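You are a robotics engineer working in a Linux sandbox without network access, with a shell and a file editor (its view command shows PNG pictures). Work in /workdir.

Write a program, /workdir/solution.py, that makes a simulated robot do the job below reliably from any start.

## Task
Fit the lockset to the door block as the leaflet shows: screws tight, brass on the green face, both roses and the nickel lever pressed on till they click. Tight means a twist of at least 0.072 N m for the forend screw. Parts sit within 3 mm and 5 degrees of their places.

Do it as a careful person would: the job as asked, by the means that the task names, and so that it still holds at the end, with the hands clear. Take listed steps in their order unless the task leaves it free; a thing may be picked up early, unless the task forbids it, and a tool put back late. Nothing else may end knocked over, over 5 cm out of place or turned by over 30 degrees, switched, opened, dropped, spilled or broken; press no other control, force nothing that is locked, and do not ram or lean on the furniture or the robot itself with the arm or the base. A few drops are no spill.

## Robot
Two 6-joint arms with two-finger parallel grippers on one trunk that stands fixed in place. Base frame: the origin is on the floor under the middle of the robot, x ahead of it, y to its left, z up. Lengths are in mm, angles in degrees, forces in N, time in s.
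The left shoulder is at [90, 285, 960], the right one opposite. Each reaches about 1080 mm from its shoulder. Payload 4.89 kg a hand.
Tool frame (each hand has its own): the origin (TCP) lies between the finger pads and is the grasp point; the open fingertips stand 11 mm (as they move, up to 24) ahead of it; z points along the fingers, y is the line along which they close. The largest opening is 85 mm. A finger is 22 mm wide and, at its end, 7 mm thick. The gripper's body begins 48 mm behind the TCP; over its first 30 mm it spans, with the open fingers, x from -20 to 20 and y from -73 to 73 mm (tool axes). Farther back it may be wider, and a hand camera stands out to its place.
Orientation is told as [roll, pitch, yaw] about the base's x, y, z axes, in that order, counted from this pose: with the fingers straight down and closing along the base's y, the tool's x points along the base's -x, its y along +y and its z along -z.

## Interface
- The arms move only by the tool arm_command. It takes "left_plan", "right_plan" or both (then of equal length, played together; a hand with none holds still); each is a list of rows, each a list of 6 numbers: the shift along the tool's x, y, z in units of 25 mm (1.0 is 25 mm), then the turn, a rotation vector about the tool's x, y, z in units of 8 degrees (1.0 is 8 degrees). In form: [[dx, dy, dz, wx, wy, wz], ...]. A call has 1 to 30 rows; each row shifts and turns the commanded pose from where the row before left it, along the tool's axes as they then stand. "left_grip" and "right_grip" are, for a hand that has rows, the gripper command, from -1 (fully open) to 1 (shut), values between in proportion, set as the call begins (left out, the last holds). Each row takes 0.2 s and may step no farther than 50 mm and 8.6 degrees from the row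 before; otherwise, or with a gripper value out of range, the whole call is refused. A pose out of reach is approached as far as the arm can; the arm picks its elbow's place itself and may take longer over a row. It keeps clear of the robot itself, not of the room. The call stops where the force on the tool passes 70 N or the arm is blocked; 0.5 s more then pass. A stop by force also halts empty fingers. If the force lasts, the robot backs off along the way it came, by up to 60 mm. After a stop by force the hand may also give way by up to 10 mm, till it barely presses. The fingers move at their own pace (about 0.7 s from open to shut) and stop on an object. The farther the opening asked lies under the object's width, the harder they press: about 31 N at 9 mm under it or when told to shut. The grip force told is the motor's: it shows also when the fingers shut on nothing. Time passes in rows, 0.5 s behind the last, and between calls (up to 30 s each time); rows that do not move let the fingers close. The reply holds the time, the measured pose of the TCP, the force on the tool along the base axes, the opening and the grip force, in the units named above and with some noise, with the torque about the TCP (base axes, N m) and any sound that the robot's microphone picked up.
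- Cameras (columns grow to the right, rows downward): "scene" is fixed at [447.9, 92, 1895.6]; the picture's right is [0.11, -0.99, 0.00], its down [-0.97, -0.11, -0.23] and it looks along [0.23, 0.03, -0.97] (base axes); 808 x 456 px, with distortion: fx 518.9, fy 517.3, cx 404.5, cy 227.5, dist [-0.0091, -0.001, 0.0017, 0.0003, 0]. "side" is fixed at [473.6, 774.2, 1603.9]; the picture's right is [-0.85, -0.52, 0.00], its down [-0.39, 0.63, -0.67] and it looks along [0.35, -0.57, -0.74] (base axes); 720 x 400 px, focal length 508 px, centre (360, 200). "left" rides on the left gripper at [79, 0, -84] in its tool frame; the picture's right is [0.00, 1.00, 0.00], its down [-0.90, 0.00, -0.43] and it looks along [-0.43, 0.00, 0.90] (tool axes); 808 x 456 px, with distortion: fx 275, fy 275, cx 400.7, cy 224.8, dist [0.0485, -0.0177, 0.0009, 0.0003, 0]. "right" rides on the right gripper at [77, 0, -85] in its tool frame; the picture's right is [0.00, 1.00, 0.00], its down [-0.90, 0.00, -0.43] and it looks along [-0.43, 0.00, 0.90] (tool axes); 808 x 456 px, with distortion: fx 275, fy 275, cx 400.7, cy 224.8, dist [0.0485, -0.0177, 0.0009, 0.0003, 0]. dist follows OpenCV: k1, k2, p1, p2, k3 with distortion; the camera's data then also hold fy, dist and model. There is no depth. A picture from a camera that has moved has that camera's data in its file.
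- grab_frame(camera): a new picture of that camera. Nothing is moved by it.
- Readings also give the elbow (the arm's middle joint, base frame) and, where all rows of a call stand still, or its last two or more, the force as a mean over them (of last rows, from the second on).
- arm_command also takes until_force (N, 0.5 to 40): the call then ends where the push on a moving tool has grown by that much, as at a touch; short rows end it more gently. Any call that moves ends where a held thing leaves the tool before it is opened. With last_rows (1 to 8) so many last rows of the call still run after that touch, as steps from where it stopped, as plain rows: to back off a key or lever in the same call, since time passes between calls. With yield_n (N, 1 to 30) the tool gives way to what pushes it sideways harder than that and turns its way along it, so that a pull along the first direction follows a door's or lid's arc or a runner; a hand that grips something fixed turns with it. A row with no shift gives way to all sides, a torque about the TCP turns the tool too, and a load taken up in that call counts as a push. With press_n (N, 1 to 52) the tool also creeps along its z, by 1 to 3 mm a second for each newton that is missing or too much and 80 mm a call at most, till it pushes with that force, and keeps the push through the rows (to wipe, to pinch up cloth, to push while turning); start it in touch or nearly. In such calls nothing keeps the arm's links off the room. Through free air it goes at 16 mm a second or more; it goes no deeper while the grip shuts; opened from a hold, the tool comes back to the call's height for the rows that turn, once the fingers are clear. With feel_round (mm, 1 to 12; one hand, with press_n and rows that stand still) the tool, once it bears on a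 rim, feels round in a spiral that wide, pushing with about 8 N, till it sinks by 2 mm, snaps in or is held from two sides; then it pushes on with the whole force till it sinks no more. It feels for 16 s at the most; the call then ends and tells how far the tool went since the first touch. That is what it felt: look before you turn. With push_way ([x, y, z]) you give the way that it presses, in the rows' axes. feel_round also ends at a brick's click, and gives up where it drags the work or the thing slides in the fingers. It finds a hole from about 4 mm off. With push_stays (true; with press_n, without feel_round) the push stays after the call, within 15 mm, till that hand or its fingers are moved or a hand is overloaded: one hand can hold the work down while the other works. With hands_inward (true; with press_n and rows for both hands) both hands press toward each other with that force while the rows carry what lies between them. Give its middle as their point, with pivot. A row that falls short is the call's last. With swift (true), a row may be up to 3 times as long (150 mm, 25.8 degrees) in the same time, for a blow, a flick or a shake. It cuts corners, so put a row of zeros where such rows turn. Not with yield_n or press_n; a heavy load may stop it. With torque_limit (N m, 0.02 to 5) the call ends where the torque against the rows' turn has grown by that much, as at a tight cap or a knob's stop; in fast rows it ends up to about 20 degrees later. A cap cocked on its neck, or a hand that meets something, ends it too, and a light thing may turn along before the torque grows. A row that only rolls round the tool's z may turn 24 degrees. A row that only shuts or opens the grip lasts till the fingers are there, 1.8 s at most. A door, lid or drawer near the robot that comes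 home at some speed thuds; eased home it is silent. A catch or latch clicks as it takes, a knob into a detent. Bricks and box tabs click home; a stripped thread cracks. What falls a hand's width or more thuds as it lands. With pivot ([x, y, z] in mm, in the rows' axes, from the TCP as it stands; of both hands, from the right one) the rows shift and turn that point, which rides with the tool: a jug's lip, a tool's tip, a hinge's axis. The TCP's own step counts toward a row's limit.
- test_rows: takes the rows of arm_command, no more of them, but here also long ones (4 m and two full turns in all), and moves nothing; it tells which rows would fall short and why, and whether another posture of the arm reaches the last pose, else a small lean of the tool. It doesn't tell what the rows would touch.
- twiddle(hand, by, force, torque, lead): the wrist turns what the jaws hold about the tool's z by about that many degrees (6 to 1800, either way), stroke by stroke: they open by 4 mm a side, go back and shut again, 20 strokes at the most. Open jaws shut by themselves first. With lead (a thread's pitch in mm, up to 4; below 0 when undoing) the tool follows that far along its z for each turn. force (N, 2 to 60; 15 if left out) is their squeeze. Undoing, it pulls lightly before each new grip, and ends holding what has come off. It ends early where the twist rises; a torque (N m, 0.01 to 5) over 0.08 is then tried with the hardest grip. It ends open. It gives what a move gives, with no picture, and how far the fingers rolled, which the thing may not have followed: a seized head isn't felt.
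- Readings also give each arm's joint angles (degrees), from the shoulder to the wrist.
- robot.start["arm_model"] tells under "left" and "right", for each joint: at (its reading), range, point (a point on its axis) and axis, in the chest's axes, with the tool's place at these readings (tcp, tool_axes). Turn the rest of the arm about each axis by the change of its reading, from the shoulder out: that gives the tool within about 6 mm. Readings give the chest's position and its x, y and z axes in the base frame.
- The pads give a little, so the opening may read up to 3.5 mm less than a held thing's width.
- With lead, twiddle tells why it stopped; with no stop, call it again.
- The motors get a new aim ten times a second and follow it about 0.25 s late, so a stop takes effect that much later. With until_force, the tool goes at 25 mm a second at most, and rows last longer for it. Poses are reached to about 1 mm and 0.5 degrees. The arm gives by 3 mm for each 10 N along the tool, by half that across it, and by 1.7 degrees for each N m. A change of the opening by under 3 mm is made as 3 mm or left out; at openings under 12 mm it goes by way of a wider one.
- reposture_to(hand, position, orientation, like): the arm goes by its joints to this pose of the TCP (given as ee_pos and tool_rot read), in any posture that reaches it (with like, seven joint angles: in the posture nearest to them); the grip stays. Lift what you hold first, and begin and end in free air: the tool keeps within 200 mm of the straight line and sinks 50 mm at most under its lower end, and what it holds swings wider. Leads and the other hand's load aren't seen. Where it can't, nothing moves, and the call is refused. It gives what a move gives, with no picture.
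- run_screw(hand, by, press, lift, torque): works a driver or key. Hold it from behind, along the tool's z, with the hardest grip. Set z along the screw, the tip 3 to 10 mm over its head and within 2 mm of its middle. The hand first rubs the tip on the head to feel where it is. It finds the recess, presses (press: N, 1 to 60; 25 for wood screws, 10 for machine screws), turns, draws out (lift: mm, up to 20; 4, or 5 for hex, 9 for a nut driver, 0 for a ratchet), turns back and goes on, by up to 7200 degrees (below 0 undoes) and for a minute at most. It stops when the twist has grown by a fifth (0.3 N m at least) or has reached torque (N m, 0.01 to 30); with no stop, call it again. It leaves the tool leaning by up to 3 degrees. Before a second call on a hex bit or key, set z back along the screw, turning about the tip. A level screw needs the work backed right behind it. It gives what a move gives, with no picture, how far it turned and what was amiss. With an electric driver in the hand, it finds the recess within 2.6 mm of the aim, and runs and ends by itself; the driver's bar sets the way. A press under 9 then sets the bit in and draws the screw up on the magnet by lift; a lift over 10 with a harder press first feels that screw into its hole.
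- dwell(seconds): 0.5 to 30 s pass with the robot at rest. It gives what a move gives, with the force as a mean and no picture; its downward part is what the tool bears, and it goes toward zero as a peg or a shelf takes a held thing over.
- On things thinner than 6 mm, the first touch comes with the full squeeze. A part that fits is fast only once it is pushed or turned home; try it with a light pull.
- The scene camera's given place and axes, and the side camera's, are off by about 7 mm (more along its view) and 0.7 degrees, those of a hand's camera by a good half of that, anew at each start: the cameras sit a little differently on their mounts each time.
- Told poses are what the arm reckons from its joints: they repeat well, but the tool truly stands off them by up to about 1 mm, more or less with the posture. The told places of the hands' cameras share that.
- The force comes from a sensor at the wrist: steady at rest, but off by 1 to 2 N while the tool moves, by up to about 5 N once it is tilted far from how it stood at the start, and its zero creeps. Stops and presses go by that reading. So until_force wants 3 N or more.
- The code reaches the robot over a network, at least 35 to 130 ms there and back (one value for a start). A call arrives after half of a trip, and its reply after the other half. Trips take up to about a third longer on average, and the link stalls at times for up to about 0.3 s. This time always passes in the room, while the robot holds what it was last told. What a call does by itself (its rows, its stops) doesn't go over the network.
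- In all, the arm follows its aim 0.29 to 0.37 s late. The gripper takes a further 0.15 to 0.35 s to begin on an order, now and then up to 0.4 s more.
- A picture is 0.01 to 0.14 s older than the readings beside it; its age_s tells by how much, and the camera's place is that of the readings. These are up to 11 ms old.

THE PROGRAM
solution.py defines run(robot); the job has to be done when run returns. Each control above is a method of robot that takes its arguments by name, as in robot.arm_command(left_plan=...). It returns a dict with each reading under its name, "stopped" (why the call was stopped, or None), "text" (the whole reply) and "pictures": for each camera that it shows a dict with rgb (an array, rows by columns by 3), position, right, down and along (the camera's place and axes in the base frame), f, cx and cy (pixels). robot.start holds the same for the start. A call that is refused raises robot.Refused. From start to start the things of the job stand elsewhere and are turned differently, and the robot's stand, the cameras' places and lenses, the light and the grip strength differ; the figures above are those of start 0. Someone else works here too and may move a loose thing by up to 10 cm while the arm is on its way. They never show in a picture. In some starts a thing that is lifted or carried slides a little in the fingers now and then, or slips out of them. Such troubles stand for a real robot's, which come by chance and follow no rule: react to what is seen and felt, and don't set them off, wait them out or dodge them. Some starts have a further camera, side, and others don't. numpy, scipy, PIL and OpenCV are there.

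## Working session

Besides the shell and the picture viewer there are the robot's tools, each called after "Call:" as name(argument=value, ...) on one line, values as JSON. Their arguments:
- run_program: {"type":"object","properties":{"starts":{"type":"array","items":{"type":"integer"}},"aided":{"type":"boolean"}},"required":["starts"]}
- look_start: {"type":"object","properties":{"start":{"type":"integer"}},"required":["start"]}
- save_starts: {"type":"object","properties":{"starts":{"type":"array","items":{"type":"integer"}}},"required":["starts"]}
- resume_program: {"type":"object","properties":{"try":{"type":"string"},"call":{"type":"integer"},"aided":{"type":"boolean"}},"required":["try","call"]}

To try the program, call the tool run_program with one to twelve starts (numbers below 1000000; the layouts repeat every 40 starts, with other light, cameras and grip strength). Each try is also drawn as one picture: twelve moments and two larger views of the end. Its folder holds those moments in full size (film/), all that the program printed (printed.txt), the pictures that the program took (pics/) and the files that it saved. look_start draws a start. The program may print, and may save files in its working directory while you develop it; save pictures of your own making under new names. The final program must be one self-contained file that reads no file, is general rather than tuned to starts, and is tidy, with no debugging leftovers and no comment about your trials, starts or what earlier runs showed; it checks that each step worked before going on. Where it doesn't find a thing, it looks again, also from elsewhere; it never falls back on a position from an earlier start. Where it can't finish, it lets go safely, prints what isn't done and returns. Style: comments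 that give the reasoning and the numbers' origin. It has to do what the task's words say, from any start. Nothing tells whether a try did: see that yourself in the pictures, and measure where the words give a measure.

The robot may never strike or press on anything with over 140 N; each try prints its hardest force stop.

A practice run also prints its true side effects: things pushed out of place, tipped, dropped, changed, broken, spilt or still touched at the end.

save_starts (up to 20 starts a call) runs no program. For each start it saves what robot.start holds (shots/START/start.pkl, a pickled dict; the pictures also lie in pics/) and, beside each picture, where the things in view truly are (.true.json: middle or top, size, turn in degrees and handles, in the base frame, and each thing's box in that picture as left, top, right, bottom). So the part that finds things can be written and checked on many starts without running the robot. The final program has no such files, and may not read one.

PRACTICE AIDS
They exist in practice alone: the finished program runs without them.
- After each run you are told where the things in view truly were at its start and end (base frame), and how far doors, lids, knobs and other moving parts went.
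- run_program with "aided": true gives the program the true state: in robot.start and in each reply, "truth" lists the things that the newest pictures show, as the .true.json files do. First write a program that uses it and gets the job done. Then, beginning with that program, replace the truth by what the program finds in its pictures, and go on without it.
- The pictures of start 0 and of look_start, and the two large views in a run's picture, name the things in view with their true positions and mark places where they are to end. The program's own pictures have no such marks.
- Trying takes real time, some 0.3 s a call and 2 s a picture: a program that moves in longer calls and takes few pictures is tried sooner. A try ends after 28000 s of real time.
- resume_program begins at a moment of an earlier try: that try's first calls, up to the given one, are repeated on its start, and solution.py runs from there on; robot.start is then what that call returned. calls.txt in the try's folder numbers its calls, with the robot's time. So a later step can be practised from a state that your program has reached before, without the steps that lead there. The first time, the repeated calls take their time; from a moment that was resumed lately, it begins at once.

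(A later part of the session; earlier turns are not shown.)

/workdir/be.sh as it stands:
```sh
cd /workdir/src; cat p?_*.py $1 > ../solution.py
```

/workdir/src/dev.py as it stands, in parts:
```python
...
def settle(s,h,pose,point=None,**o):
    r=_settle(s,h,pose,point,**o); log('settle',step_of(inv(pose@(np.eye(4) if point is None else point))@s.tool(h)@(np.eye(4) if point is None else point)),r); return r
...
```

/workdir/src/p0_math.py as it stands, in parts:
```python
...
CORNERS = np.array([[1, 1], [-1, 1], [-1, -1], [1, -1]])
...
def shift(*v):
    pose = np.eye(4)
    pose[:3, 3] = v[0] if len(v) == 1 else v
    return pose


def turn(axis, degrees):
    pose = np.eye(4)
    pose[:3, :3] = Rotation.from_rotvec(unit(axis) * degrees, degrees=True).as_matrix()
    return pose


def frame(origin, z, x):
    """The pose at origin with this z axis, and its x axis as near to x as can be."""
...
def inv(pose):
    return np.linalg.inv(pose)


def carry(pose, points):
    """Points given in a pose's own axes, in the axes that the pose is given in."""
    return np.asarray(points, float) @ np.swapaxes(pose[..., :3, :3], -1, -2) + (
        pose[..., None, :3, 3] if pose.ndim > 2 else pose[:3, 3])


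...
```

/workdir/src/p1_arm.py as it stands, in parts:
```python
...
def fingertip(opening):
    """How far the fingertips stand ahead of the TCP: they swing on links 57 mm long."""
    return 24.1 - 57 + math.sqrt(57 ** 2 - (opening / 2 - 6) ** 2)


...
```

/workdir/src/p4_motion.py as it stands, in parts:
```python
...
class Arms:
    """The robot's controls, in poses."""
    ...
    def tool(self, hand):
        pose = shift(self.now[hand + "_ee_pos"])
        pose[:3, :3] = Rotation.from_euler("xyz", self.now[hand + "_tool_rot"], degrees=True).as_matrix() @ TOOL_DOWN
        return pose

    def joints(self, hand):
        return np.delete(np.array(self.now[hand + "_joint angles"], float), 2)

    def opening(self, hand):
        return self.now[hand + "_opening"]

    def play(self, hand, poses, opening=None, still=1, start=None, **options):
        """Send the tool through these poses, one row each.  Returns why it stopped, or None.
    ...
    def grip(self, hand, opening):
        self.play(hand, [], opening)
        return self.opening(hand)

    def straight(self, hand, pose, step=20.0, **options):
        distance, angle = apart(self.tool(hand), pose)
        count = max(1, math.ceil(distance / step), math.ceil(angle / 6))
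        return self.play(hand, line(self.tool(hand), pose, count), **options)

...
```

Call:
run_program(starts=[23,7,35,4], aided=true)

```text
start 23: the program ran to its end; ended at 1703 s after 792 calls; force stops 1, the hardest at 172 N; side effects: none; picture: runs/058_start23/film.png
truly, at the start (base frame, mm): mortise lock middle [920.0, 152.0, 780.0], turned -83.0 degrees; brass lever middle [753.0, 251.0, 729.0], turned -1.0 degrees; thumbturn cylinder middle [810.0, -224.0, 757.0], turned 134.0 degrees; forend screw middle [995.0, -45.0, 723.0], turned -39.0 degrees; forend screw middle [699.0, 80.0, 723.0], turned -162.0 degrees; brass rose middle [876.0, 338.0, 725.0], turned 48.0 degrees; nickel rose middle [820.0, -130.0, 725.0], turned 134.0 degrees; nickel lever middle [748.0, -400.0, 729.0], turned -117.0 degrees
truly, at the end (base frame, mm): mortise lock middle [820.0, -20.0, 869.0], turned -90.0 degrees; brass lever middle [850.0, -3.0, 797.0], turned -106.0 degrees; thumbturn cylinder middle [793.0, -33.0, 842.0], turned -90.0 degrees; forend screw middle [888.0, -20.0, 892.0], turned -133.0 degrees; forend screw middle [752.0, -20.0, 892.0], turned 117.0 degrees; brass rose middle [850.0, 7.0, 843.0], turned 0.0 degrees; nickel rose middle [850.0, -47.0, 843.0], turned 0.0 degrees; nickel lever middle [851.0, -81.0, 797.0], turned -1.0 degrees
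truly, parts that move: way bar (green end pushed in: it drives in; red: o slides from -5 (shut) to 5 (open) mm: 5 at the start, 5 to 5 on the way, 5 at the end; electric cross screwdriver shaft turns from 0 (shut) to 360 (open) degrees: -0 at the start, -0 to -0 on the way, -0 at the end
LEFT [] time 1703.4 calls 791 pics 71 cpu 50
OFF [] grip 36.6

start 7: the program ran to its end; ended at 1815 s after 813 calls; force stops 0; side effects: none; picture: runs/058_start7/film.png
truly, at the start (base frame, mm): mortise lock middle [863.0, 147.0, 780.0], turned -97.0 degrees; brass lever middle [668.0, 289.0, 729.0], turned 11.0 degrees; thumbturn cylinder middle [808.0, -204.0, 757.0], turned -43.0 degrees; forend screw middle [922.0, 41.0, 723.0], turned 150.0 degrees; forend screw middle [669.0, 132.0, 723.0], turned 179.0 degrees; brass rose middle [857.0, 389.0, 725.0], turned -144.0 degrees; nickel rose middle [605.0, -138.0, 725.0], turned -179.0 degrees; nickel lever middle [659.0, -354.0, 729.0], turned -83.0 degrees
truly, at the end (base frame, mm): mortise lock middle [770.0, 30.0, 869.0], turned -90.0 degrees; brass lever middle [800.0, 47.0, 797.0], turned -117.0 degrees; thumbturn cylinder middle [743.0, 17.0, 842.0], turned 90.0 degrees; forend screw middle [838.0, 30.0, 892.0], turned 108.0 degrees; forend screw middle [702.0, 30.0, 892.0], turned 59.0 degrees; brass rose middle [800.0, 57.0, 843.0], turned 180.0 degrees; nickel rose middle [800.0, 3.0, 843.0], turned -180.0 degrees; nickel lever middle [802.0, -31.0, 797.0], turned -1.0 degrees
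truly, parts that move: way bar (green end pushed in: it drives in; red: o slides from -5 (shut) to 5 (open) mm: 5 at the start, 5 to 5 on the way, 5 at the end; electric cross screwdriver shaft turns from 0 (shut) to 360 (open) degrees: -0 at the start, -0 to -0 on the way, -0 at the end
LEFT [] time 1815.2 calls 812 pics 74 cpu 50
OFF [] grip 39.7

start 35: the program ran to its end; ended at 2075 s after 866 calls; force stops 0; side effects: none; picture: runs/058_start35/film.png
truly, at the start (base frame, mm): mortise lock middle [981.0, 191.0, 780.0], turned -136.0 degrees; brass lever middle [939.0, 371.0, 729.0], turned -44.0 degrees; thumbturn cylinder middle [446.0, -111.0, 757.0], turned -53.0 degrees; forend screw middle [697.0, 25.0, 723.0], turned 21.0 degrees; forend screw middle [864.0, 5.0, 723.0], turned 148.0 degrees; brass rose middle [1105.0, 238.0, 725.0], turned -124.0 degrees; nickel rose middle [673.0, 226.0, 725.0], turned 112.0 degrees; nickel lever middle [578.0, -69.0, 729.0], turned -138.0 degrees; cross screwdriver middle [705.0, -110.0, 821.0], turned -162.0 degrees; electric cross screwdriver middle [784.0, -83.0, 879.0], turned -162.0 degrees; way bar (green end pushed in: it drives in; red: o middle [783.0, -79.0, 828.0], slid to 5.0 (shut -5.0, open 5.0)
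truly, at the end (base frame, mm): mortise lock middle [813.0, 148.0, 869.0], turned -135.0 degrees; brass lever middle [846.0, 139.0, 797.0], turned -102.0 degrees; thumbturn cylinder middle [785.0, 158.0, 842.0], turned -135.0 degrees; forend screw middle [765.0, 197.0, 892.0], turned 120.0 degrees; forend screw middle [861.0, 100.0, 892.0], turned -180.0 degrees; brass rose middle [854.0, 147.0, 843.0], turned -45.0 degrees; nickel rose middle [815.0, 108.0, 843.0], turned 135.0 degrees; nickel lever middle [789.0, 86.0, 797.0], turned 136.0 degrees
truly, parts that move: way bar (green end pushed in: it drives in; red: o slides from -5 (shut) to 5 (open) mm: 5 at the start, 5 to 5 on the way, 5 at the end; electric cross screwdriver shaft turns from 0 (shut) to 360 (open) degrees: -0 at the start, -0 to -0 on the way, -0 at the end
Trouble: the left hand got no proper hold of the far forend screw.
Trouble: no hand can get at the far forend screw.
Trouble: no hand can get at the far forend screw.
Trouble: no hand can get at the far forend screw.
Trouble: no hand can get at the far forend screw.
LEFT [] time 2075.3 calls 865 pics 102 cpu 98
OFF ['nickel leverE[ 2.8 -0.   1.4]'] grip 36.6

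start 4: the program ran to its end; ended at 1955 s after 893 calls; force stops 0; side effects: none; picture: runs/058_start4/film.png
truly, at the start (base frame, mm): mortise lock middle [866.0, 225.0, 780.0], turned -91.0 degrees; brass lever middle [731.0, 344.0, 729.0], turned 1.0 degrees; thumbturn cylinder middle [769.0, -13.0, 757.0], turned -140.0 degrees; forend screw middle [621.0, 19.0, 723.0], turned -110.0 degrees; forend screw middle [678.0, 180.0, 723.0], turned -161.0 degrees; brass rose middle [889.0, 355.0, 725.0], turned -175.0 degrees; nickel rose middle [601.0, -161.0, 725.0], turned 112.0 degrees; nickel lever middle [771.0, -196.0, 729.0], turned -113.0 degrees
truly, at the end (base frame, mm): mortise lock middle [770.0, 80.0, 869.0], turned -90.0 degrees; brass lever middle [800.0, 97.0, 797.0], turned -106.0 degrees; thumbturn cylinder middle [743.0, 67.0, 842.0], turned -90.0 degrees; forend screw middle [838.0, 80.0, 892.0], turned -134.0 degrees; forend screw middle [702.0, 80.0, 892.0], turned 121.0 degrees; brass rose middle [800.0, 107.0, 843.0], turned 180.0 degrees; nickel rose middle [800.0, 53.0, 843.0], turned 0.0 degrees; nickel lever middle [800.0, 19.0, 797.0], turned -2.0 degrees
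truly, parts that move: way bar (green end pushed in: it drives in; red: o slides from -5 (shut) to 5 (open) mm: 5 at the start, 5 to 5 on the way, 5 at the end; electric cross screwdriver shaft turns from 0 (shut) to 360 (open) degrees: -0 at the start, -0 to -0 on the way, -0 at the end
Trouble: the thumbturn cylinder has slipped out of the right hand.
Trouble: the nickel lever has slipped out of the right hand.
LEFT [] time 1955.0 calls 892 pics 104 cpu 96
OFF [] grip 39.6
```

```bash
cd /workdir; grep -n -i -E "passed|70 N|blocked|leant" runs/058_start23/log.txt | cut -c1-400; n=$(grep -n -i -E "passed|70 N|blocked" runs/058_start23/log.txt | head -1 | cut -d: -f1); sed -n "$((n-22)),$((n+14))p" runs/058_start23/log.txt | cut -c1-220
```

```text
85:  83    232   refit nickel lever c13 [pic24r] Fit([ 791.6 -374.   729.3] 0.70 n62) E[-2.  -1.6 -0.5]
580: 598   1288    * r [755.  -19.7 924.1] F [-3.0, -0.8, 6.5] T 0.01 op 13.7 stops so far: 1, the hardest at 172 N | stopped in row 12 (right hand): the force on the tool passed its limit at 172 N (the readings are from after the stop); the commanded pose is now the measured one
  76    212   grip right 0 = 3.9
  77    213  chain -inf 
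  77    213  > lay_down far forend screw
  77    213   chain 19.9 r
  77    213   chain 19.9 r
  77    213   chain 19.9 r
  77    213   chain 19.9 r
  77    213   chain 19.9 r
  77    213   chain 19.9 r
  77    213   chain 19.9 r
  77    213   chain 19.9 r
  77    213   chain 19.9 r
  77    213   chain 6.2 r
  77    213   chain 4.4 r
  77    213   chain 19.9 r
  78    220   > put far forend screw [ 865.9 -425.   725.2]
  79    222    * r [ 869.6 -444.9  745.2] F [0.7, 0.9, 0.3] T 0.07 op 3.9 stopped in row 8 (right hand): TOUCH
  80    224    grip right 18.3 = 17.9
  81    225  chain 19.9 r
  81    225  > take far forend screw right G(w9 z[-0.97, 0.0, -0.24] f1) [ 865.9 -425.5  725.2]
  83    232   refit tool block c12 [pic24r] Fit([ 980.  -317.2  719.8] 0.96 n88) E[ 0.9 -0.8 -0.2]
  83    232    cand ['0.62@[ 577. -388.]', '0.57@[ 576. -386.]', '0.50@[ 731. -407.]', '0.47@[ 602. -405.]']
  83    232   refit nickel lever c13 [pic24r] Fit([ 791.6 -374.   729.3] 0.70 n62) E[-2.  -1.6 -0.5]
  83    232   refit far forend screw c14 [pic24r] Fit([ 866.8 -424.5  725.2] 0.72 n53) E[-0.8 -1.3  0.9]
  85    236   settle [ 0.1  0.1 -0.3 -0.   0.1  0.3] None
  86    238   * r [ 866.1 -420.5  745.4] F [0.9, 0.4, 1.4] T -0.02 op 12.9 stopped in row 7 (right hand): TOUCH
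  88    240   grip right 0 = 8.7
  89    242  chain 19.9 r
  89    242  > insert far forend screw
  89    242   > aim far forend screw
  93    253    reg c15 pic25l 0.88 n696 [ 0.9 -2.  -0.6 -0.1 -0.2  0.2]
  93    253    reg c16 pic26r 0.85 n293 [ 0.  -0.4 -0.2  0.  -0.2 -0.1]
  93    253    gauge c17 [pic25l pic26r] 0.72 n84 step [ 1.  -0.2  0.6  1.2 -1.8  0.1] rel [ 1.9 -0.3 33.6  1.4 -1.8 -0.1] E[-0.1 -1.1  0.3]
  96    261   settle [ 0.2 -0.1  0.4  0.3 -0.2 -0.1] None
  97    262   push far forend screw [888.  -20.7 903.9] 4 = 10.3
  98    264   grip right 16.8 = 16.5
  99    265  > tighten far forend screw
```

```bash
cd /workdir; sed -n 545,600p runs/058_start23/log.txt | grep -v "grip [lr]" | cut -c1-200; grep -E "ratchet|feel_head" runs/058_start23/log.txt | cut -c1-120; sed -n 592,602p runs/058_start23/calls.txt
```

```text
 563   1208    grip c 0 [0.3, -0.6, 0.2] [-0.4, -0.0, -3.0] [1.8, -1.7, 0.4] [752.7 -20.7]
 565   1213    grip c 14 [-0.4, 0.6, 0.0] [-0.1, 1.1, -2.8] [0.5, 0.2, 0.4] [752.5 -20.9]
 567   1217    grip c 0 [-0.0, 0.6, -0.0] [-0.8, -0.5, -3.1] [-0.8, 2.0, 0.8] [752.4 -20.7]
 569   1221    grip c 14 [-0.7, -0.7, -0.3] [-0.4, -1.0, -2.7] [0.6, 0.2, 0.4] [752.6 -20.4]
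 571   1226    grip c 0 [0.1, -0.5, 0.0] [0.2, 0.4, -2.8] [2.0, -2.1, 0.4] [752.7 -20.6]
 573   1231    grip c 14 [-0.1, -0.1, 0.0] [-0.0, -0.2, -2.8] [0.4, 0.0, 0.3] [752.7 -20.6]
 575   1235    grip c 0 [0.6, -1.2, -0.2] [-0.7, 0.3, -3.0] [0.6, -2.6, 1.1] [753.  -21.1]
 577   1240    grip c 14 [0.0, -0.1, 0.0] [-1.0, 0.3, -2.9] [0.8, 0.0, 0.2] [753.1 -21. ]
 579   1244    grip c 0 [0.0, 0.0, 0.1] [0.2, 0.7, -2.9] [0.8, -0.4, 0.1] [753.1 -21. ]
 581   1249    grip c 14 [0.0, 0.0, 0.0] [0.5, -0.3, -2.7] [0.7, 0.5, 0.1] [753.1 -21. ]
 583   1254    grip c 0 [-0.0, -0.4, 0.0] [0.0, 1.0, -2.8] [1.3, -1.3, 0.5] [753.2 -21.2]
 585   1258    grip c 14 [0.3, 1.6, 0.1] [0.3, 2.6, -2.9] [-0.2, 0.9, 2.6] [752.7 -21.8]
 587   1263    grip c 0 [0.2, 1.4, -0.1] [-0.1, 0.3, -2.9] [0.7, 4.0, 0.1] [752.4 -21.2]
 589   1268    grip c 14 [-0.7, -1.1, 0.2] [-0.1, -1.3, -3.0] [0.5, -0.6, 2.2] [752.7 -20.8]
 591   1272    grip c 0 [0.0, 0.7, 0.1] [0.1, -0.0, -2.9] [-1.1, 2.2, 0.4] [752.5 -20.5]
 593   1276    grip c 14 [-0.0, -0.2, 0.2] [-0.3, -0.3, -3.0] [0.5, -0.8, 2.2] [752.5 -20.4]
 595   1280    grip c 0 [0.1, -0.1, 0.1] [0.1, -0.1, -3.0] [0.6, -0.1, -0.2] [752.5 -20.4]
 597   1284    grip c 14 [0.0, 0.2, 0.1] [0.2, -0.2, -3.0] [1.4, 1.5, 2.4] [752.5 -20.5]
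 598   1288    * r [755.  -19.7 924.1] F [-3.0, -0.8, 6.5] T 0.01 op 13.7 stops so far: 1, the hardest at 172 N | stopped in row 12 (right hand): the force on the tool passed its limit at 172 N (the r
 599   1289    * r [754.3 -20.1 931.6] F [0.9, 0.2, -0.3] T -0.03 op 13.7 stops so far: 1, the hardest at 172 N
 600   1289   ratchet 0.5 16 0.2 = False g 36.0 [117.0]
 601   1291    * r [753.  -20.3 929.6] F [0.6, 0.5, 0.3] T -0.03 op 13.7 stops so far: 1, the hardest at 172 N
 602   1292    * r [752.4 -20.6 924.5] F [0.5, 0.5, 0.4] T -0.01 op 13.7 stops so far: 1, the hardest at 172 N
 602   1292    settle [ 0.1 -0.1 -0.3 -0.3 -0.2  0.1] None
 603   1294    * r [752.6 -20.8 924.3] F [0.3, 0.0, 0.3] T -0.02 op 13.7 stops so far: 1, the hardest at 172 N
 604   1296     * r [752.6 -20.8 924.3] F [1.0, 0.5, 0.1] T 0.01 op 8.7 stops so far: 1, the hardest at 172 N
 604   1296    grip c 0 [-0.0, 0.0, 0.0] [0.1, -0.3, -2.8] [1.0, 0.5, 0.1] [752.5 -20.5]
 605   1298    * r [752.6 -20.8 924.5] F [0.5, 0.4, 0.1] T -0.06 op 8.7 stops so far: 1, the hardest at 172 N | stopped in row 7 (right hand): the torque grew by the amount asked; the commanded pose i
 606   1300     * r [752.6 -20.8 924.5] F [0.3, 0.4, 0.2] T -0.02 op 13.7 stops so far: 1, the hardest at 172 N
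 606   1300    grip c 14 [0.0, -0.0, 0.0] [0.1, -0.3, -2.6] [0.3, 0.4, 0.2] [752.5 -20.5]
 607   1301    * r [752.3 -20.5 932.1] F [0.6, 0.2, -0.3] T -0.05 op 13.7 stops so far: 1, the hardest at 172 N
 608   1301   ratchet 0.5 3 0.1 = True g 36.0 [117.0]
 609   1302    * r [752.4 -20.6 949.7] F [0.3, 0.2, -0.5] T -0.04 op 0.0 stops so far: 1, the hardest at 172 N
 610   1304    * r [752.4 -20.5 939. ] F [0.3, -0.2, 0.6] T -0.03 op 0.0 stops so far: 1, the hardest at 172 N
 610   1304    settle [ 0.1 -0.   0.1  0.1  0.3 -0.1] None
 611   1306    * r [752.8 -20.3 927.5] F [0.6, 0.3, 1.1] T -0.01 op 0.0 stops so far: 1, the hardest at 172 N | stopped in row 8 (right hand): TOUCH
 611   1306   feel_head right [752.5 -20.5 927.1] = 0.4
 104    274   feel_head right [891.2 -19.9 928.4] = 5.0
 160    384   ratchet 5.0 13 0.1 0.7 = False g 35.9 [159.0]
 163    389   feel_head right [891.5 -19.7 928.4] = 3.2
 220    502   ratchet 3.2 13 0.1 0.7 = False g 35.8 [50.0]
 223    508   feel_head right [891.3 -18.8 928.4] = 1.2
 264    587   ratchet 1.2 13 0.1 0.7 = True g 36.0 [-118.0]
 267    593   feel_head right [890.6 -19.1 928.4] = 0.1
 335    754   ratchet 0.1 16 0.2 = False g 36.1 [-133.0]
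 343    764   ratchet 0.1 3 0.1 = True g 36.0 [-133.0]
 346    770   feel_head right [890.7 -19.4 928.4] = 0.1
 374    830   feel_head right [752.5 -21.7 927.1] = 5.3
 430    940   ratchet 5.3 13 0.1 0.7 = False g 35.8 [34.0]
 433    945   feel_head right [752.4 -20.6 927.1] = 3.4
 489   1056   ratchet 3.4 13 0.1 0.7 = False g 35.8 [-64.0]
 492   1062   feel_head right [755.1 -23.9 927.1] = 1.7
 536   1148   ratchet 1.7 13 0.1 0.7 = True g 35.9 [129.0]
 539   1153   feel_head right [754.5 -23.4 927.1] = 0.5
 600   1289   ratchet 0.5 16 0.2 = False g 36.0 [117.0]
 608   1301   ratchet 0.5 3 0.1 = True g 36.0 [117.0]
 611   1306   feel_head right [752.5 -20.5 927.1] = 0.4
592 1274.7 s arm_command
593 1276.0 s arm_command
594 1279.0 s arm_command
595 1280.3 s arm_command
596 1283.1 s arm_command
597 1284.4 s arm_command
598 1287.7 s arm_command
599 1288.7 s arm_command
600 1288.8 s grab_frame
601 1290.9 s arm_command
602 1292.3 s arm_command
```

```bash
cd /workdir; n=$(grep -n -i -E "passed" runs/053_start23/log.txt | head -1 | cut -d: -f1); sed -n "$((n-6)),$((n+4))p" runs/053_start23/log.txt | cut -c1-300; grep -l "passed its limit" runs/*/log.txt; for r in 058_start23 058_start7 058_start35 058_start4; do echo $r; grep "grip c" runs/$r/log.txt | sed -E 's/[][,]/ /g' | awk '{print $5, $14, $11}' | python -c "
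import sys,numpy as np
a=np.loadtxt(sys.stdin)
for op in (0,14):
    b=a[a[:,0]==op]; print(op,len(b),'Fz>1.5:',(b[:,1]>1.5).sum(),'max',b[:,1].max(),'min',b[:,1].min())
"; done; sed -n 1,2000p runs/058_start23/log.txt | grep "grip c" | awk '$1>440 && $1<545' | cut -c1-120
```

```text
 547   1192   feel_head right [752.  -21.1 927.5] = -0.0
 549   1195    settle [-0.4  0.3  0.1 -0.1  0.1  0.1] None
 551   1198    grip right 0 = 8.7
 553   1202    grip right 14 = 14.3
 555   1207    grip right 0 = 8.7
 557   1211    grip right 14 = 14.3
 558   1214    * r [751.8 -21.4 924.1] F [0.3, 1.4, 5.2] T -0.04 op 14.3 stops so far: 1, the hardest at 70 N | stopped in row 12 (right hand): the force on the tool passed its limit at 70 N (the readings are from after the stop); the commanded pose is now the measured one
 559   1215    * r [751.7 -21.6 931. ] F [0.6, 0.4, -0.2] T -0.03 op 14.3 stops so far: 1, the hardest at 70 N
 560   1215   ratchet -0.0 16 0.2 = False g 36.5 [124.0]
 561   1217    * r [752.1 -20.3 929.1] F [0.6, 0.0, 0.6] T -0.02 op 14.3 stops so far: 1, the hardest at 70 N
 562   1219    * r [751.9 -21.3 924.8] F [0.6, 0.2, 0.5] T -0.02 op 14.3 stops so far: 1, the hardest at 70 N
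runs/052_start4/log.txt
runs/053_start23/log.txt
runs/058_start23/log.txt
058_start23
0 103 Fz>1.5: 11 max 6.2 min -0.3
14 103 Fz>1.5: 7 max 4.5 min -0.4
058_start7
0 106 Fz>1.5: 14 max 14.8 min -0.3
14 105 Fz>1.5: 2 max 3.5 min -0.1
058_start35
0 104 Fz>1.5: 15 max 4.8 min -0.6
14 104 Fz>1.5: 4 max 3.9 min -0.5
058_start4
0 104 Fz>1.5: 12 max 2.5 min -1.1
14 104 Fz>1.5: 6 max 2.7 min -1.2
 441    960    grip c 0 [0.0, 0.0, 0.0] [-0.4, -0.5, 1.0] [0.4, -0.3, 0.2] [752.3 -20.5]
 443    963    grip c 14 [-0.5, -0.9, -0.0] [-0.8, -1.3, 0.9] [0.4, -0.2, 0.0] [752.6 -20.1]
 445    968    grip c 0 [0.3, -1.4, 0.2] [-0.1, 0.2, -0.2] [1.5, -1.4, 0.4] [752.9 -20.7]
 447    971    grip c 14 [0.6, 1.0, -0.0] [0.2, 1.5, -0.3] [0.6, -0.1, 0.3] [752.7 -21.1]
 449    976    grip c 0 [0.1, -0.1, -0.0] [-0.4, 0.3, -0.1] [1.0, -0.3, 0.1] [752.7 -21.2]
 451    980    grip c 14 [0.0, 0.0, 0.0] [-0.4, 0.6, -0.3] [0.6, -0.3, 0.2] [752.7 -21.2]
 453    984    grip c 0 [-0.1, 0.3, 0.0] [-0.6, 0.0, -0.1] [-0.2, 1.4, 0.2] [752.6 -21. ]
 455    988    grip c 14 [-0.7, -0.7, -0.2] [-0.8, -0.7, -0.2] [0.5, -0.1, 0.2] [752.8 -20.7]
 457    992    grip c 0 [-0.1, -0.1, 0.0] [0.2, 0.6, -0.4] [0.3, -0.4, 0.3] [752.8 -20.8]
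 459    996    grip c 14 [0.6, 0.7, -0.2] [0.4, 0.9, -0.5] [0.3, 0.0, 0.1] [752.6 -21.1]
 461   1000    grip c 0 [0.1, 0.9, 0.0] [0.1, 0.1, -0.2] [-1.0, 2.4, 0.2] [752.4 -20.7]
 463   1004    grip c 14 [-0.5, -0.3, 0.0] [0.3, -0.3, -0.4] [0.8, 0.2, 0.3] [752.5 -20.6]
 465   1008    grip c 0 [0.0, 0.5, -0.0] [-0.3, -0.2, 0.0] [-0.1, 1.6, 0.3] [752.4 -20.4]
 467   1013    grip c 14 [-0.7, -0.9, -0.1] [-0.3, -1.6, -0.1] [0.6, 0.3, 0.0] [752.6 -20. ]
 469   1017    grip c 0 [0.1, -0.9, -0.2] [0.4, 0.4, -1.2] [1.9, -2.5, -0.1] [752.8 -20.4]
 471   1021    grip c 14 [0.1, -0.1, -0.0] [0.3, -0.7, -1.3] [0.7, 0.1, 0.4] [752.8 -20.4]
 473   1025    grip c 0 [-0.0, -1.1, 0.1] [0.5, 1.1, -1.5] [3.0, -4.5, 0.2] [753.1 -20.8]
 475   1029    grip c 14 [-0.1, -0.1, 0.0] [0.4, -1.0, -1.5] [0.6, 0.3, 0.5] [753.1 -20.8]
 477   1034    grip c 0 [0.1, -2.5, -0.0] [0.3, 2.1, -1.6] [5.3, -7.1, 0.5] [753.8 -21.8]
 479   1038    grip c 14 [0.1, -0.1, 0.0] [-0.0, 0.3, -1.8] [0.5, 0.8, 0.2] [753.8 -21.8]
 481   1042    grip c 0 [0.1, -2.6, -0.1] [-0.7, 2.9, -1.3] [5.7, -6.7, 0.1] [754.5 -22.9]
 483   1046    grip c 14 [0.0, 0.0, 0.0] [-0.6, 1.2, -1.6] [0.5, 0.6, -0.1] [754.5 -22.9]
 485   1051    grip c 0 [-0.1, -2.3, -0.1] [-1.1, 3.9, -1.3] [3.4, -3.6, 0.1] [755.1 -23.9]
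 487   1055    grip c 14 [0.1, -0.1, 0.0] [-1.3, 2.4, -1.6] [0.7, 0.4, 0.1] [755.1 -23.9]
 496   1068    grip c 0 [0.5, 3.0, 1.0] [-1.3, 1.8, -0.1] [-5.0, 7.9, 3.3] [754.3 -22.6]
 498   1072    grip c 14 [0.1, 0.1, 0.0] [-1.2, 1.5, -0.2] [0.8, 0.5, 0.3] [754.3 -22.7]
 500   1076    grip c 0 [-0.2, 3.3, -0.1] [0.1, 1.2, -2.2] [-3.8, 12.1, 1.9] [753.4 -21.3]
 502   1081    grip c 14 [0.0, 0.0, 0.0] [0.4, -0.3, -2.3] [0.6, 0.3, -0.4] [753.4 -21.3]
 504   1085    grip c 0 [0.0, 3.4, 0.2] [0.8, -0.3, -2.7] [-5.2, 10.6, -0.1] [752.5 -19.8]
 506   1089    grip c 14 [0.1, 0.1, -0.0] [0.9, -1.4, -2.9] [0.8, 0.3, -0.2] [752.5 -19.8]
 508   1094    grip c 0 [-0.3, 2.8, -0.2] [1.1, -1.6, -2.1] [-4.1, 8.5, 0.0] [751.8 -18.6]
 510   1098    grip c 14 [0.0, 0.0, 0.0] [1.1, -2.3, -2.4] [0.6, 0.4, -0.2] [751.8 -18.6]
 512   1102    grip c 0 [0.1, 1.1, 0.2] [2.0, -1.9, -2.0] [-0.5, 2.9, -0.3] [751.5 -18.2]
 514   1106    grip c 14 [-0.4, 0.6, -0.3] [3.0, -2.7, -1.7] [0.9, 0.5, -0.1] [751.3 -18.4]
 516   1110    grip c 0 [-0.1, -2.5, -0.2] [0.4, -0.9, -2.6] [3.7, -5.2, -0.1] [752.  -19.5]
 518   1114    grip c 14 [-0.1, -0.1, 0.0] [0.4, -1.0, -2.7] [0.6, 0.3, 0.1] [752.  -19.5]
 520   1118    grip c 0 [-0.1, -3.5, 0.2] [0.1, 0.4, -3.0] [5.6, -7.4, -0.2] [752.9 -20.9]
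 522   1123    grip c 14 [0.1, -0.1, -0.1] [0.1, -0.1, -2.9] [0.6, 0.3, 0.3] [752.9 -20.9]
 524   1127    grip c 0 [0.2, -2.9, 0.1] [-1.1, 1.4, -2.8] [6.2, -7.3, 0.4] [753.7 -22.2]
 526   1131    grip c 14 [0.0, 0.0, 0.0] [-1.1, 1.2, -2.9] [0.7, 0.5, 0.2] [753.7 -22.2]
 528   1135    grip c 0 [-0.0, -2.7, 0.3] [-1.2, 2.7, -3.0] [4.3, -4.5, 0.1] [754.4 -23.3]
 530   1140    grip c 14 [-0.0, 0.0, 0.0] [-1.4, 2.2, -2.9] [0.8, 0.6, 0.2] [754.4 -23.3]
 532   1144    grip c 0 [-0.1, -0.3, -0.0] [-1.1, 3.2, -2.6] [1.2, -0.3, 0.0] [754.5 -23.4]
 534   1147    grip c 14 [0.0, 0.0, 0.0] [-1.1, 2.9, -2.7] [0.5, 0.6, -0.3] [754.5 -23.4]
 543   1160    grip c 0 [0.0, 2.8, 0.2] [-1.2, 1.7, -2.9] [-2.6, 6.2, 0.6] [753.7 -22.2]
```

```bash
cd /workdir; cat > src/e_g.py <<'EOF'

np.set_printoptions(precision=1,suppress=True,linewidth=200)
def run(robot):
    b=Arms(robot); h='right'; T=b.tool(h); print(T[:3,3],b.now['right_tool_rot'],b.joints(h))
    F=lambda: np.array(b.now['right_contact_force'])
    cmd=T.copy(); mid=frame((752.5,-20.5,924.1),-Z,-X)
    def at(a,dz): return shift(mid[:3,3]+dz*Z)@turn(Z,a)@shift(-mid[:3,3])@mid
    b.straight(h,shift(0,0,5)@T); b.settle(h,at(-32,5)); 
    for dz in (0,-1,-2):
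        b.straight(h,at(-32,3)); b.settle(h,at(-32,3)); cmd=at(-32,3); n=0
        for rep in range(12):
            for a0,a1 in ((-32,32),(32,-32)):
                P=[at(a,dz) for a in np.linspace(a0,a1,12)]
                st=b.play(h,P,start=cmd,until_force=40); cmd=P[-1]
                if st or rep==0: print(dz,rep,a1,b.tool(h)[:3,3],b.now['right_tool_rot'],F(),(st or '')[:100])
                if st:
                    b.straight(h,shift(0,0,3)@b.tool(h)); b.straight(h,at(a1,3)); b.settle(h,at(a1,3)); cmd=at(a1,3)
EOF
sh be.sh e_g.py
```

```text
(no output)
```

Call:
resume_program(try="058_start23", call=597, aided=true)

```text
start 23: the program ran to its end; ended at 1532 s after 84 calls; force stops 1, the hardest at 70 N; side effects: none; picture: runs/059_start23/film.png
truly, at the start (base frame, mm): mortise lock middle [920.0, 152.0, 780.0], turned -83.0 degrees; brass lever middle [753.0, 251.0, 729.0], turned -1.0 degrees; thumbturn cylinder middle [810.0, -224.0, 757.0], turned 134.0 degrees; forend screw middle [995.0, -45.0, 723.0], turned -39.0 degrees; forend screw middle [699.0, 80.0, 723.0], turned -162.0 degrees; brass rose middle [876.0, 338.0, 725.0], turned 48.0 degrees; nickel rose middle [820.0, -130.0, 725.0], turned 134.0 degrees; nickel lever middle [748.0, -400.0, 729.0], turned -117.0 degrees
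truly, at the end (base frame, mm): mortise lock middle [820.0, -20.0, 869.0], turned -90.0 degrees; brass lever middle [753.0, 251.0, 729.0], turned -1.0 degrees; thumbturn cylinder middle [810.0, -224.0, 757.0], turned 134.0 degrees; forend screw middle [752.0, -20.0, 892.0], turned 117.0 degrees; brass rose middle [876.0, 338.0, 725.0], turned 48.0 degrees; nickel rose middle [820.0, -130.0, 725.0], turned 134.0 degrees; nickel lever middle [748.0, -400.0, 729.0], turned -117.0 degrees; drilled block middle [730.0, -200.0, 729.0], turned -90.0 degrees; slotted block middle [920.0, 152.0, 742.0], turned -83.0 degrees; electric cross screwdriver middle [972.0, -275.0, 879.0], turned -80.0 degrees; way bar (green end pushed in: it drives in; red: o middle [968.0, -275.0, 828.0], slid to 5.0 (shut -5.0, open 5.0); tool block middle [980.0, -316.0, 755.0], turned -80.0 degrees; cross screwdriver middle [987.0, -356.0, 821.0], turned -80.0 degrees; leaflet middle [1142.0, 185.0, 853.0], turned -95.0 degrees
truly, parts that move: way bar (green end pushed in: it drives in; red: o slides from -5 (shut) to 5 (open) mm: 5 at the start, 5 to 5 on the way, 5 at the end; electric cross screwdriver shaft turns from 0 (shut) to 360 (open) degrees: -0 at the start, -0 to -0 on the way, -0 at the end
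[752.6 -20.7 924.1] [0.1, 0.0, -32.5] [ 20.3  46.1  57.1 103.2  89.9  52.8]
0 0 32 [752.6 -20.3 924.4] [-0.3, 0.0, 32.1] [0.3 0.3 0. ] 
0 0 -32 [752.6 -20.3 924.5] [-0.4, 0.0, -31.8] [ 0.4  0.5 -0.1] 
-1 0 32 [752.7 -20.2 924.1] [-0.4, 0.0, 32.4] [0.7 1.9 2.9] 
-1 0 -32 [752.3 -20.4 924. ] [-0.1, 0.0, -32.0] [-1.5  0.6  3.3] 
-1 4 -32 [751.5 -20.6 924.4] [0.0, 0.1, 26.1] [0.6 0.7 0.8] stopped in row 4 (right hand): the force on the tool passed its limit at 70 N (the readings are from
-2 0 32 [752.8 -20.3 924.2] [0.0, -0.1, 32.2] [1.5 1.  4.6] 
-2 0 -32 [752.8 -21.2 924.1] [0.2, 0.0, -31.9] [-0.2 -1.9  5. ]
```

```bash
cd /workdir; cat > src/e_g.py <<'EOF'

np.set_printoptions(precision=1,suppress=True,linewidth=200)
def run(robot):
    b=Arms(robot); h='right'; T=b.tool(h)
    F=lambda: np.array(b.now['right_contact_force'])
    H=np.array([752.7,-20.3,903.4])
    def at(a,depth,lean,x=7): return frame(H-depth*Z,-Z,-X)@turn(Z,a)@turn(Y,-lean)@shift(-x,0,-fingertip(8.8))
    b.straight(h,shift(0,0,8)@T); b.settle(h,at(0,-5,0,0),opening=0)
    for k in range(3):
        b.straight(h,at(0,4,0,0),2,until_force=4); print('head',carry(b.tool(h),(0,0,fingertip(0)))[2].round(2),F()); H[2]=carry(b.tool(h),(0,0,fingertip(0)))[2]; b.settle(h,at(0,-5,0,0))
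    b.grip(h,14)
    for k in range(3):
        b.straight(h,at(0,8,0,0),2,until_force=4); print('door',(H[2]-carry(b.tool(h),(0,0,fingertip(14)))[2]).round(2),F()); b.settle(h,at(0,-1,0,0))
    for lean in (0,1,2,3,4,5,6,7,8):
        for depth in (1.7,2.8):
            b.straight(h,at(-10,-1,lean)); b.settle(h,at(-10,depth,lean))
            T=b.tool(h); tip=fingertip(8.8); d=H[2]-carry(T,(7,0,tip))[2]; low=H[2]-carry(T,[(11*a,14*c,tip) for a,c in CORNERS])[:,2].min(); f0=F()
            if low>3.5: continue
            op=b.grip(h,0); f1=F(); dz=b.tool(h)[2,3]-T[2,3]
            P=[at(a,depth,lean) for a in (-5,0,5,10)]; b.play(h,P,start=at(-10,depth,lean),still=3)
            print(f'lean {lean} d {d:.2f} low {low:.2f} x {carry(inv(T),H)[0]:.1f} F0 {f0[2]:.1f} | op {op} Fz {f1[2]:.1f} dz {dz:.1f} | T',b.now['right_ft_torque'][2],'op',b.opening(h),F(),'dz',(b.tool(h)[2,3]-T[2,3]).round(1))
            b.grip(h,14); b.straight(h,shift(0,0,4)@b.tool(h))
EOF
sh be.sh e_g.py
```

```text
(no output)
```

Call:
resume_program(try="058_start23", call=597, aided=true)

```text
start 23: the program ran to its end; ended at 1460 s after 123 calls; force stops 0; side effects: none; picture: runs/060_start23/film.png
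truly, at the start (base frame, mm): mortise lock middle [920.0, 152.0, 780.0], turned -83.0 degrees; brass lever middle [753.0, 251.0, 729.0], turned -1.0 degrees; thumbturn cylinder middle [810.0, -224.0, 757.0], turned 134.0 degrees; forend screw middle [995.0, -45.0, 723.0], turned -39.0 degrees; forend screw middle [699.0, 80.0, 723.0], turned -162.0 degrees; brass rose middle [876.0, 338.0, 725.0], turned 48.0 degrees; nickel rose middle [820.0, -130.0, 725.0], turned 134.0 degrees; nickel lever middle [748.0, -400.0, 729.0], turned -117.0 degrees
truly, at the end (base frame, mm): mortise lock middle [820.0, -20.0, 869.0], turned -90.0 degrees; brass lever middle [753.0, 251.0, 729.0], turned -1.0 degrees; thumbturn cylinder middle [810.0, -224.0, 757.0], turned 134.0 degrees; forend screw middle [888.0, -20.0, 892.0], turned -133.0 degrees; forend screw middle [752.0, -20.0, 892.0], turned 116.0 degrees; brass rose middle [876.0, 338.0, 725.0], turned 48.0 degrees; nickel rose middle [820.0, -130.0, 725.0], turned 134.0 degrees; nickel lever middle [748.0, -400.0, 729.0], turned -117.0 degrees; drilled block middle [730.0, -200.0, 729.0], turned -90.0 degrees; slotted block middle [920.0, 152.0, 742.0], turned -83.0 degrees; electric cross screwdriver middle [972.0, -275.0, 879.0], turned -80.0 degrees; way bar (green end pushed in: it drives in; red: o middle [968.0, -275.0, 828.0], slid to 5.0 (shut -5.0, open 5.0); electric cross screwdriver shaft middle [973.0, -274.0, 775.0], turned to -0.0 degrees (shut 0.0, open 360.0); tool block middle [980.0, -316.0, 755.0], turned -80.0 degrees; cross screwdriver middle [987.0, -356.0, 821.0], turned -80.0 degrees; leaflet middle [1142.0, 185.0, 853.0], turned -95.0 degrees
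truly, parts that move: way bar (green end pushed in: it drives in; red: o slides from -5 (shut) to 5 (open) mm: 5 at the start, 5 to 5 on the way, 5 at the end; electric cross screwdriver shaft turns from 0 (shut) to 360 (open) degrees: -0 at the start, -0 to -0 on the way, -0 at the end
head 903.82 [0.9 0.3 1. ]
head 903.92 [0.2 0.5 0.7]
head 903.72 [0.6 0.1 1.4]
door 3.61 [0.3 0.3 0.9]
door 3.61 [0.8 0.2 1.1]
door 3.61 [0.2 0.3 1.1]
lean 0 d 1.19 low 1.27 x 6.8 F0 0.4 | op 0.0 Fz 3.6 dz 0.9 | T -0.04 op 0.0 [0.7 0.5 1. ] dz 0.9
lean 0 d 2.39 low 2.47 x 6.9 F0 0.5 | op 8.7 Fz 0.7 dz 0.3 | T -0.04 op 0.0 [1.4 1.4 4.7] dz 2.1
lean 1 d 1.42 low 1.53 x 6.3 F0 0.5 | op 0.0 Fz 2.8 dz 1.1 | T -0.02 op 0.0 [0.2 0.  2.5] dz 1.1
lean 1 d 2.70 low 2.81 x 7.4 F0 0.2 | op 8.7 Fz 0.0 dz 0.0 | T 0.02 op 8.7 [ 0.2 -0.4  0. ] dz -0.1
lean 2 d 1.68 low 1.92 x 7.0 F0 0.4 | op 0.0 Fz 3.0 dz 1.4 | T -0.02 op 0.0 [-0.1 -0.7  3.8] dz 1.5
lean 2 d 2.71 low 2.85 x 6.3 F0 0.3 | op 8.7 Fz 0.3 dz 0.0 | T 0.06 op 8.7 [ 0.2 -3.   0. ] dz 0.0
lean 3 d 2.02 low 2.29 x 7.5 F0 0.5 | op 0.0 Fz 2.7 dz 1.9 | T -0.03 op 0.0 [-0.1 -1.   2.7] dz 1.9
lean 3 d 3.02 low 3.22 x 7.1 F0 0.2 | op 8.7 Fz 0.1 dz -0.1 | T 0.04 op 8.7 [ 3.1 -2.   0.3] dz -0.2
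lean 4 d 2.33 low 2.64 x 6.6 F0 0.1 | op 0.0 Fz 5.6 dz 2.8 | T -0.04 op 0.0 [ 0.7 -0.4  4. ] dz 2.3
lean 4 d 2.83 low 3.14 x 6.2 F0 0.2 | op 8.7 Fz 0.1 dz 0.2 | T 0.05 op 8.7 [-0.3 -3.2  0. ] dz -0.1
lean 5 d 1.50 low 1.88 x 6.6 F0 0.2 | op 0.0 Fz 2.9 dz 1.4 | T -0.02 op 0.0 [-0.8 -1.9  4.7] dz 1.4
lean 6 d 2.08 low 2.51 x 7.0 F0 0.1 | op 8.7 Fz 0.3 dz 0.1 | T 0.02 op 8.7 [-0.4 -2.4 -0.2] dz 0.2
lean 6 d 2.51 low 2.97 x 6.4 F0 0.0 | op 8.7 Fz 0.2 dz 0.0 | T 0.02 op 8.7 [-0.8 -0.9  3. ] dz 0.4
lean 7 d 1.76 low 2.24 x 6.1 F0 -0.1 | op 8.7 Fz -0.2 dz -0.1 | T -0.03 op 0.0 [-0.6 -1.3  3.3] dz 1.7
lean 8 d 1.63 low 2.22 x 6.7 F0 0.2 | op 0.0 Fz 3.5 dz 1.5 | T -0.01 op 0.0 [-0.2 -2.2  5.1] dz 1.8
```

```bash
cd /workdir; grep -h "torque grew" runs/058_start*/log.txt | cut -c1-330 | sed -E 's/ +/ /g' | head -20; grep -E "ratchet" runs/058_start{4,35,7}/log.txt | cut -d: -f2 | cut -c1-100
```

```text
 261 585 * r [891.2 -19. 925.3] F [1.0, -0.7, 0.5] T -0.07 op 8.7 stopped in row 4 (right hand): the torque grew by the amount asked; the commanded pose is now the measured one
 340 762 * r [891. -17.9 925.3] F [0.2, -1.4, 1.0] T -0.09 op 8.7 stopped in row 3 (right hand): the torque grew by the amount asked; the commanded pose is now the measured one
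 533 1146 * r [753.4 -20.5 924.4] F [0.5, 0.2, -0.3] T -0.11 op 8.7 stopped in row 4 (right hand): the torque grew by the amount asked; the commanded pose is now the measured one
 605 1298 * r [752.6 -20.8 924.5] F [0.5, 0.4, 0.1] T -0.06 op 8.7 stops so far: 1, the hardest at 172 N | stopped in row 7 (right hand): the torque grew by the amount asked; the commanded pose is now the measured one
 336 861 * l [860.2 100.8 924.1] F [-1.0, -0.5, 1.1] T -0.03 op 8.8 stopped in row 3 (left hand): the torque grew by the amount asked; the commanded pose is now the measured one
 416 1036 * l [860.9 100.6 924.2] F [0.0, -0.5, -0.2] T -0.04 op 8.8 stopped in row 3 (left hand): the torque grew by the amount asked; the commanded pose is now the measured one
 603 1432 * l [765.1 196.4 924. ] F [-1.0, 0.7, 0.5] T -0.06 op 8.8 stopped in row 7 (left hand): the torque grew by the amount asked; the commanded pose is now the measured one
 682 1621 * l [765.2 196.4 924.3] F [-0.3, 0.8, 0.2] T -0.03 op 8.8 stopped in row 4 (left hand): the torque grew by the amount asked; the commanded pose is now the measured one
 275 606 * l [838.1 80. 924.3] F [0.2, -0.1, 0.1] T -0.06 op 8.9 stopped in row 5 (left hand): the torque grew by the amount asked; the commanded pose is now the measured one
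 356 771 * l [838.6 79.9 924.5] F [0.1, 0.9, -0.6] T -0.05 op 8.9 stopped in row 3 (left hand): the torque grew by the amount asked; the commanded pose is now the measured one
 548 1143 * l [702.2 80.2 924.2] F [0.5, 0.1, 0.1] T -0.05 op 8.9 stopped in row 4 (left hand): the torque grew by the amount asked; the commanded pose is now the measured one
 627 1315 * l [701. 79.6 924.4] F [0.3, -1.0, -0.7] T -0.06 op 8.9 stopped in row 3 (left hand): the torque grew by the amount asked; the commanded pose is now the measured one
 274 624 * l [838.2 30.4 925.3] F [-0.6, -1.1, 2.1] T -0.02 op 8.7 stopped in row 4 (left hand): the torque grew by the amount asked; the commanded pose is now the measured one
 353 799 * l [838.2 30.1 925.4] F [-0.5, 0.1, 0.6] T -0.07 op 8.7 stopped in row 3 (left hand): the torque grew by the amount asked; the commanded pose is now the measured one
 548 1206 * l [702.8 30.2 925.2] F [0.2, -0.7, 1.6] T -0.03 op 8.7 stopped in row 4 (left hand): the torque grew by the amount asked; the commanded pose is now the measured one
 627 1388 * l [702.9 30.4 925.3] F [-1.0, -0.8, 0.5] T -0.03 op 8.7 stopped in row 3 (left hand): the torque grew by the amount asked; the commanded pose is now the measured one
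 173    408   ratchet 3.9 13 0.1 0.7 = False g 39.5 [169.0]
 235    526   ratchet 2.4 13 0.1 0.7 = False g 39.0 [56.0]
 278    608   ratchet 0.2 13 0.1 0.7 = True g 38.8 [-118.0]
 351    763   ratchet -0.9 16 0.2 = False g 38.8 [-134.0]
 359    774   ratchet -0.9 3 0.1 = True g 38.6 [-135.0]
 446    946   ratchet 4.6 13 0.1 0.7 = False g 38.8 [59.0]
 508   1064   ratchet 2.7 13 0.1 0.7 = False g 38.7 [-51.0]
 551   1146   ratchet 1.1 13 0.1 0.7 = True g 38.6 [132.0]
 622   1307   ratchet -0.3 16 0.2 = False g 39.2 [121.0]
 630   1317   ratchet -0.3 3 0.1 = True g 39.0 [121.0]
 232    628   ratchet 3.7 13 0.1 0.7 = False g 36.5 [106.0]
 292    756   ratchet 1.9 13 0.1 0.7 = False g 35.9 [-27.0]
 339    863   ratchet -0.1 13 0.1 0.7 = True g 35.6 [-173.0]
 410   1026   ratchet -1.1 16 0.2 = False g 36.1 [-180.0]
 419   1039   ratchet -1.1 3 0.1 = True g 36.0 [-180.0]
 507   1228   ratchet 4.1 13 0.1 0.7 = False g 36.3 [1.0]
 566   1353   ratchet 2.1 13 0.1 0.7 = False g 36.0 [-107.0]
 606   1435   ratchet 0.1 13 0.1 0.7 = True g 35.4 [132.0]
 677   1612   ratchet -0.9 16 0.2 = False g 36.1 [120.0]
 685   1624   ratchet -0.9 3 0.1 = True g 36.1 [120.0]
 169    407   ratchet 5.3 13 0.1 0.7 = False g 39.0 [37.0]
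 229    529   ratchet 3.5 13 0.1 0.7 = False g 38.7 [-71.0]
 277    627   ratchet 1.9 13 0.1 0.7 = True g 26.4 [126.0]
 348    790   ratchet 0.4 16 0.2 = False g 39.1 [108.0]
 356    801   ratchet 0.4 3 0.1 = True g 39.0 [108.0]
 445    990   ratchet 5.2 13 0.1 0.7 = False g 39.2 [-10.0]
 490   1082   ratchet 3.4 13 0.1 0.7 = False g 38.8 [153.0]
 551   1208   ratchet 2.3 13 0.1 0.7 = True g 28.3 [78.0]
 622   1379   ratchet 0.4 16 0.2 = False g 39.0 [59.0]
 630   1391   ratchet 0.4 3 0.1 = True g 38.7 [59.0]
```

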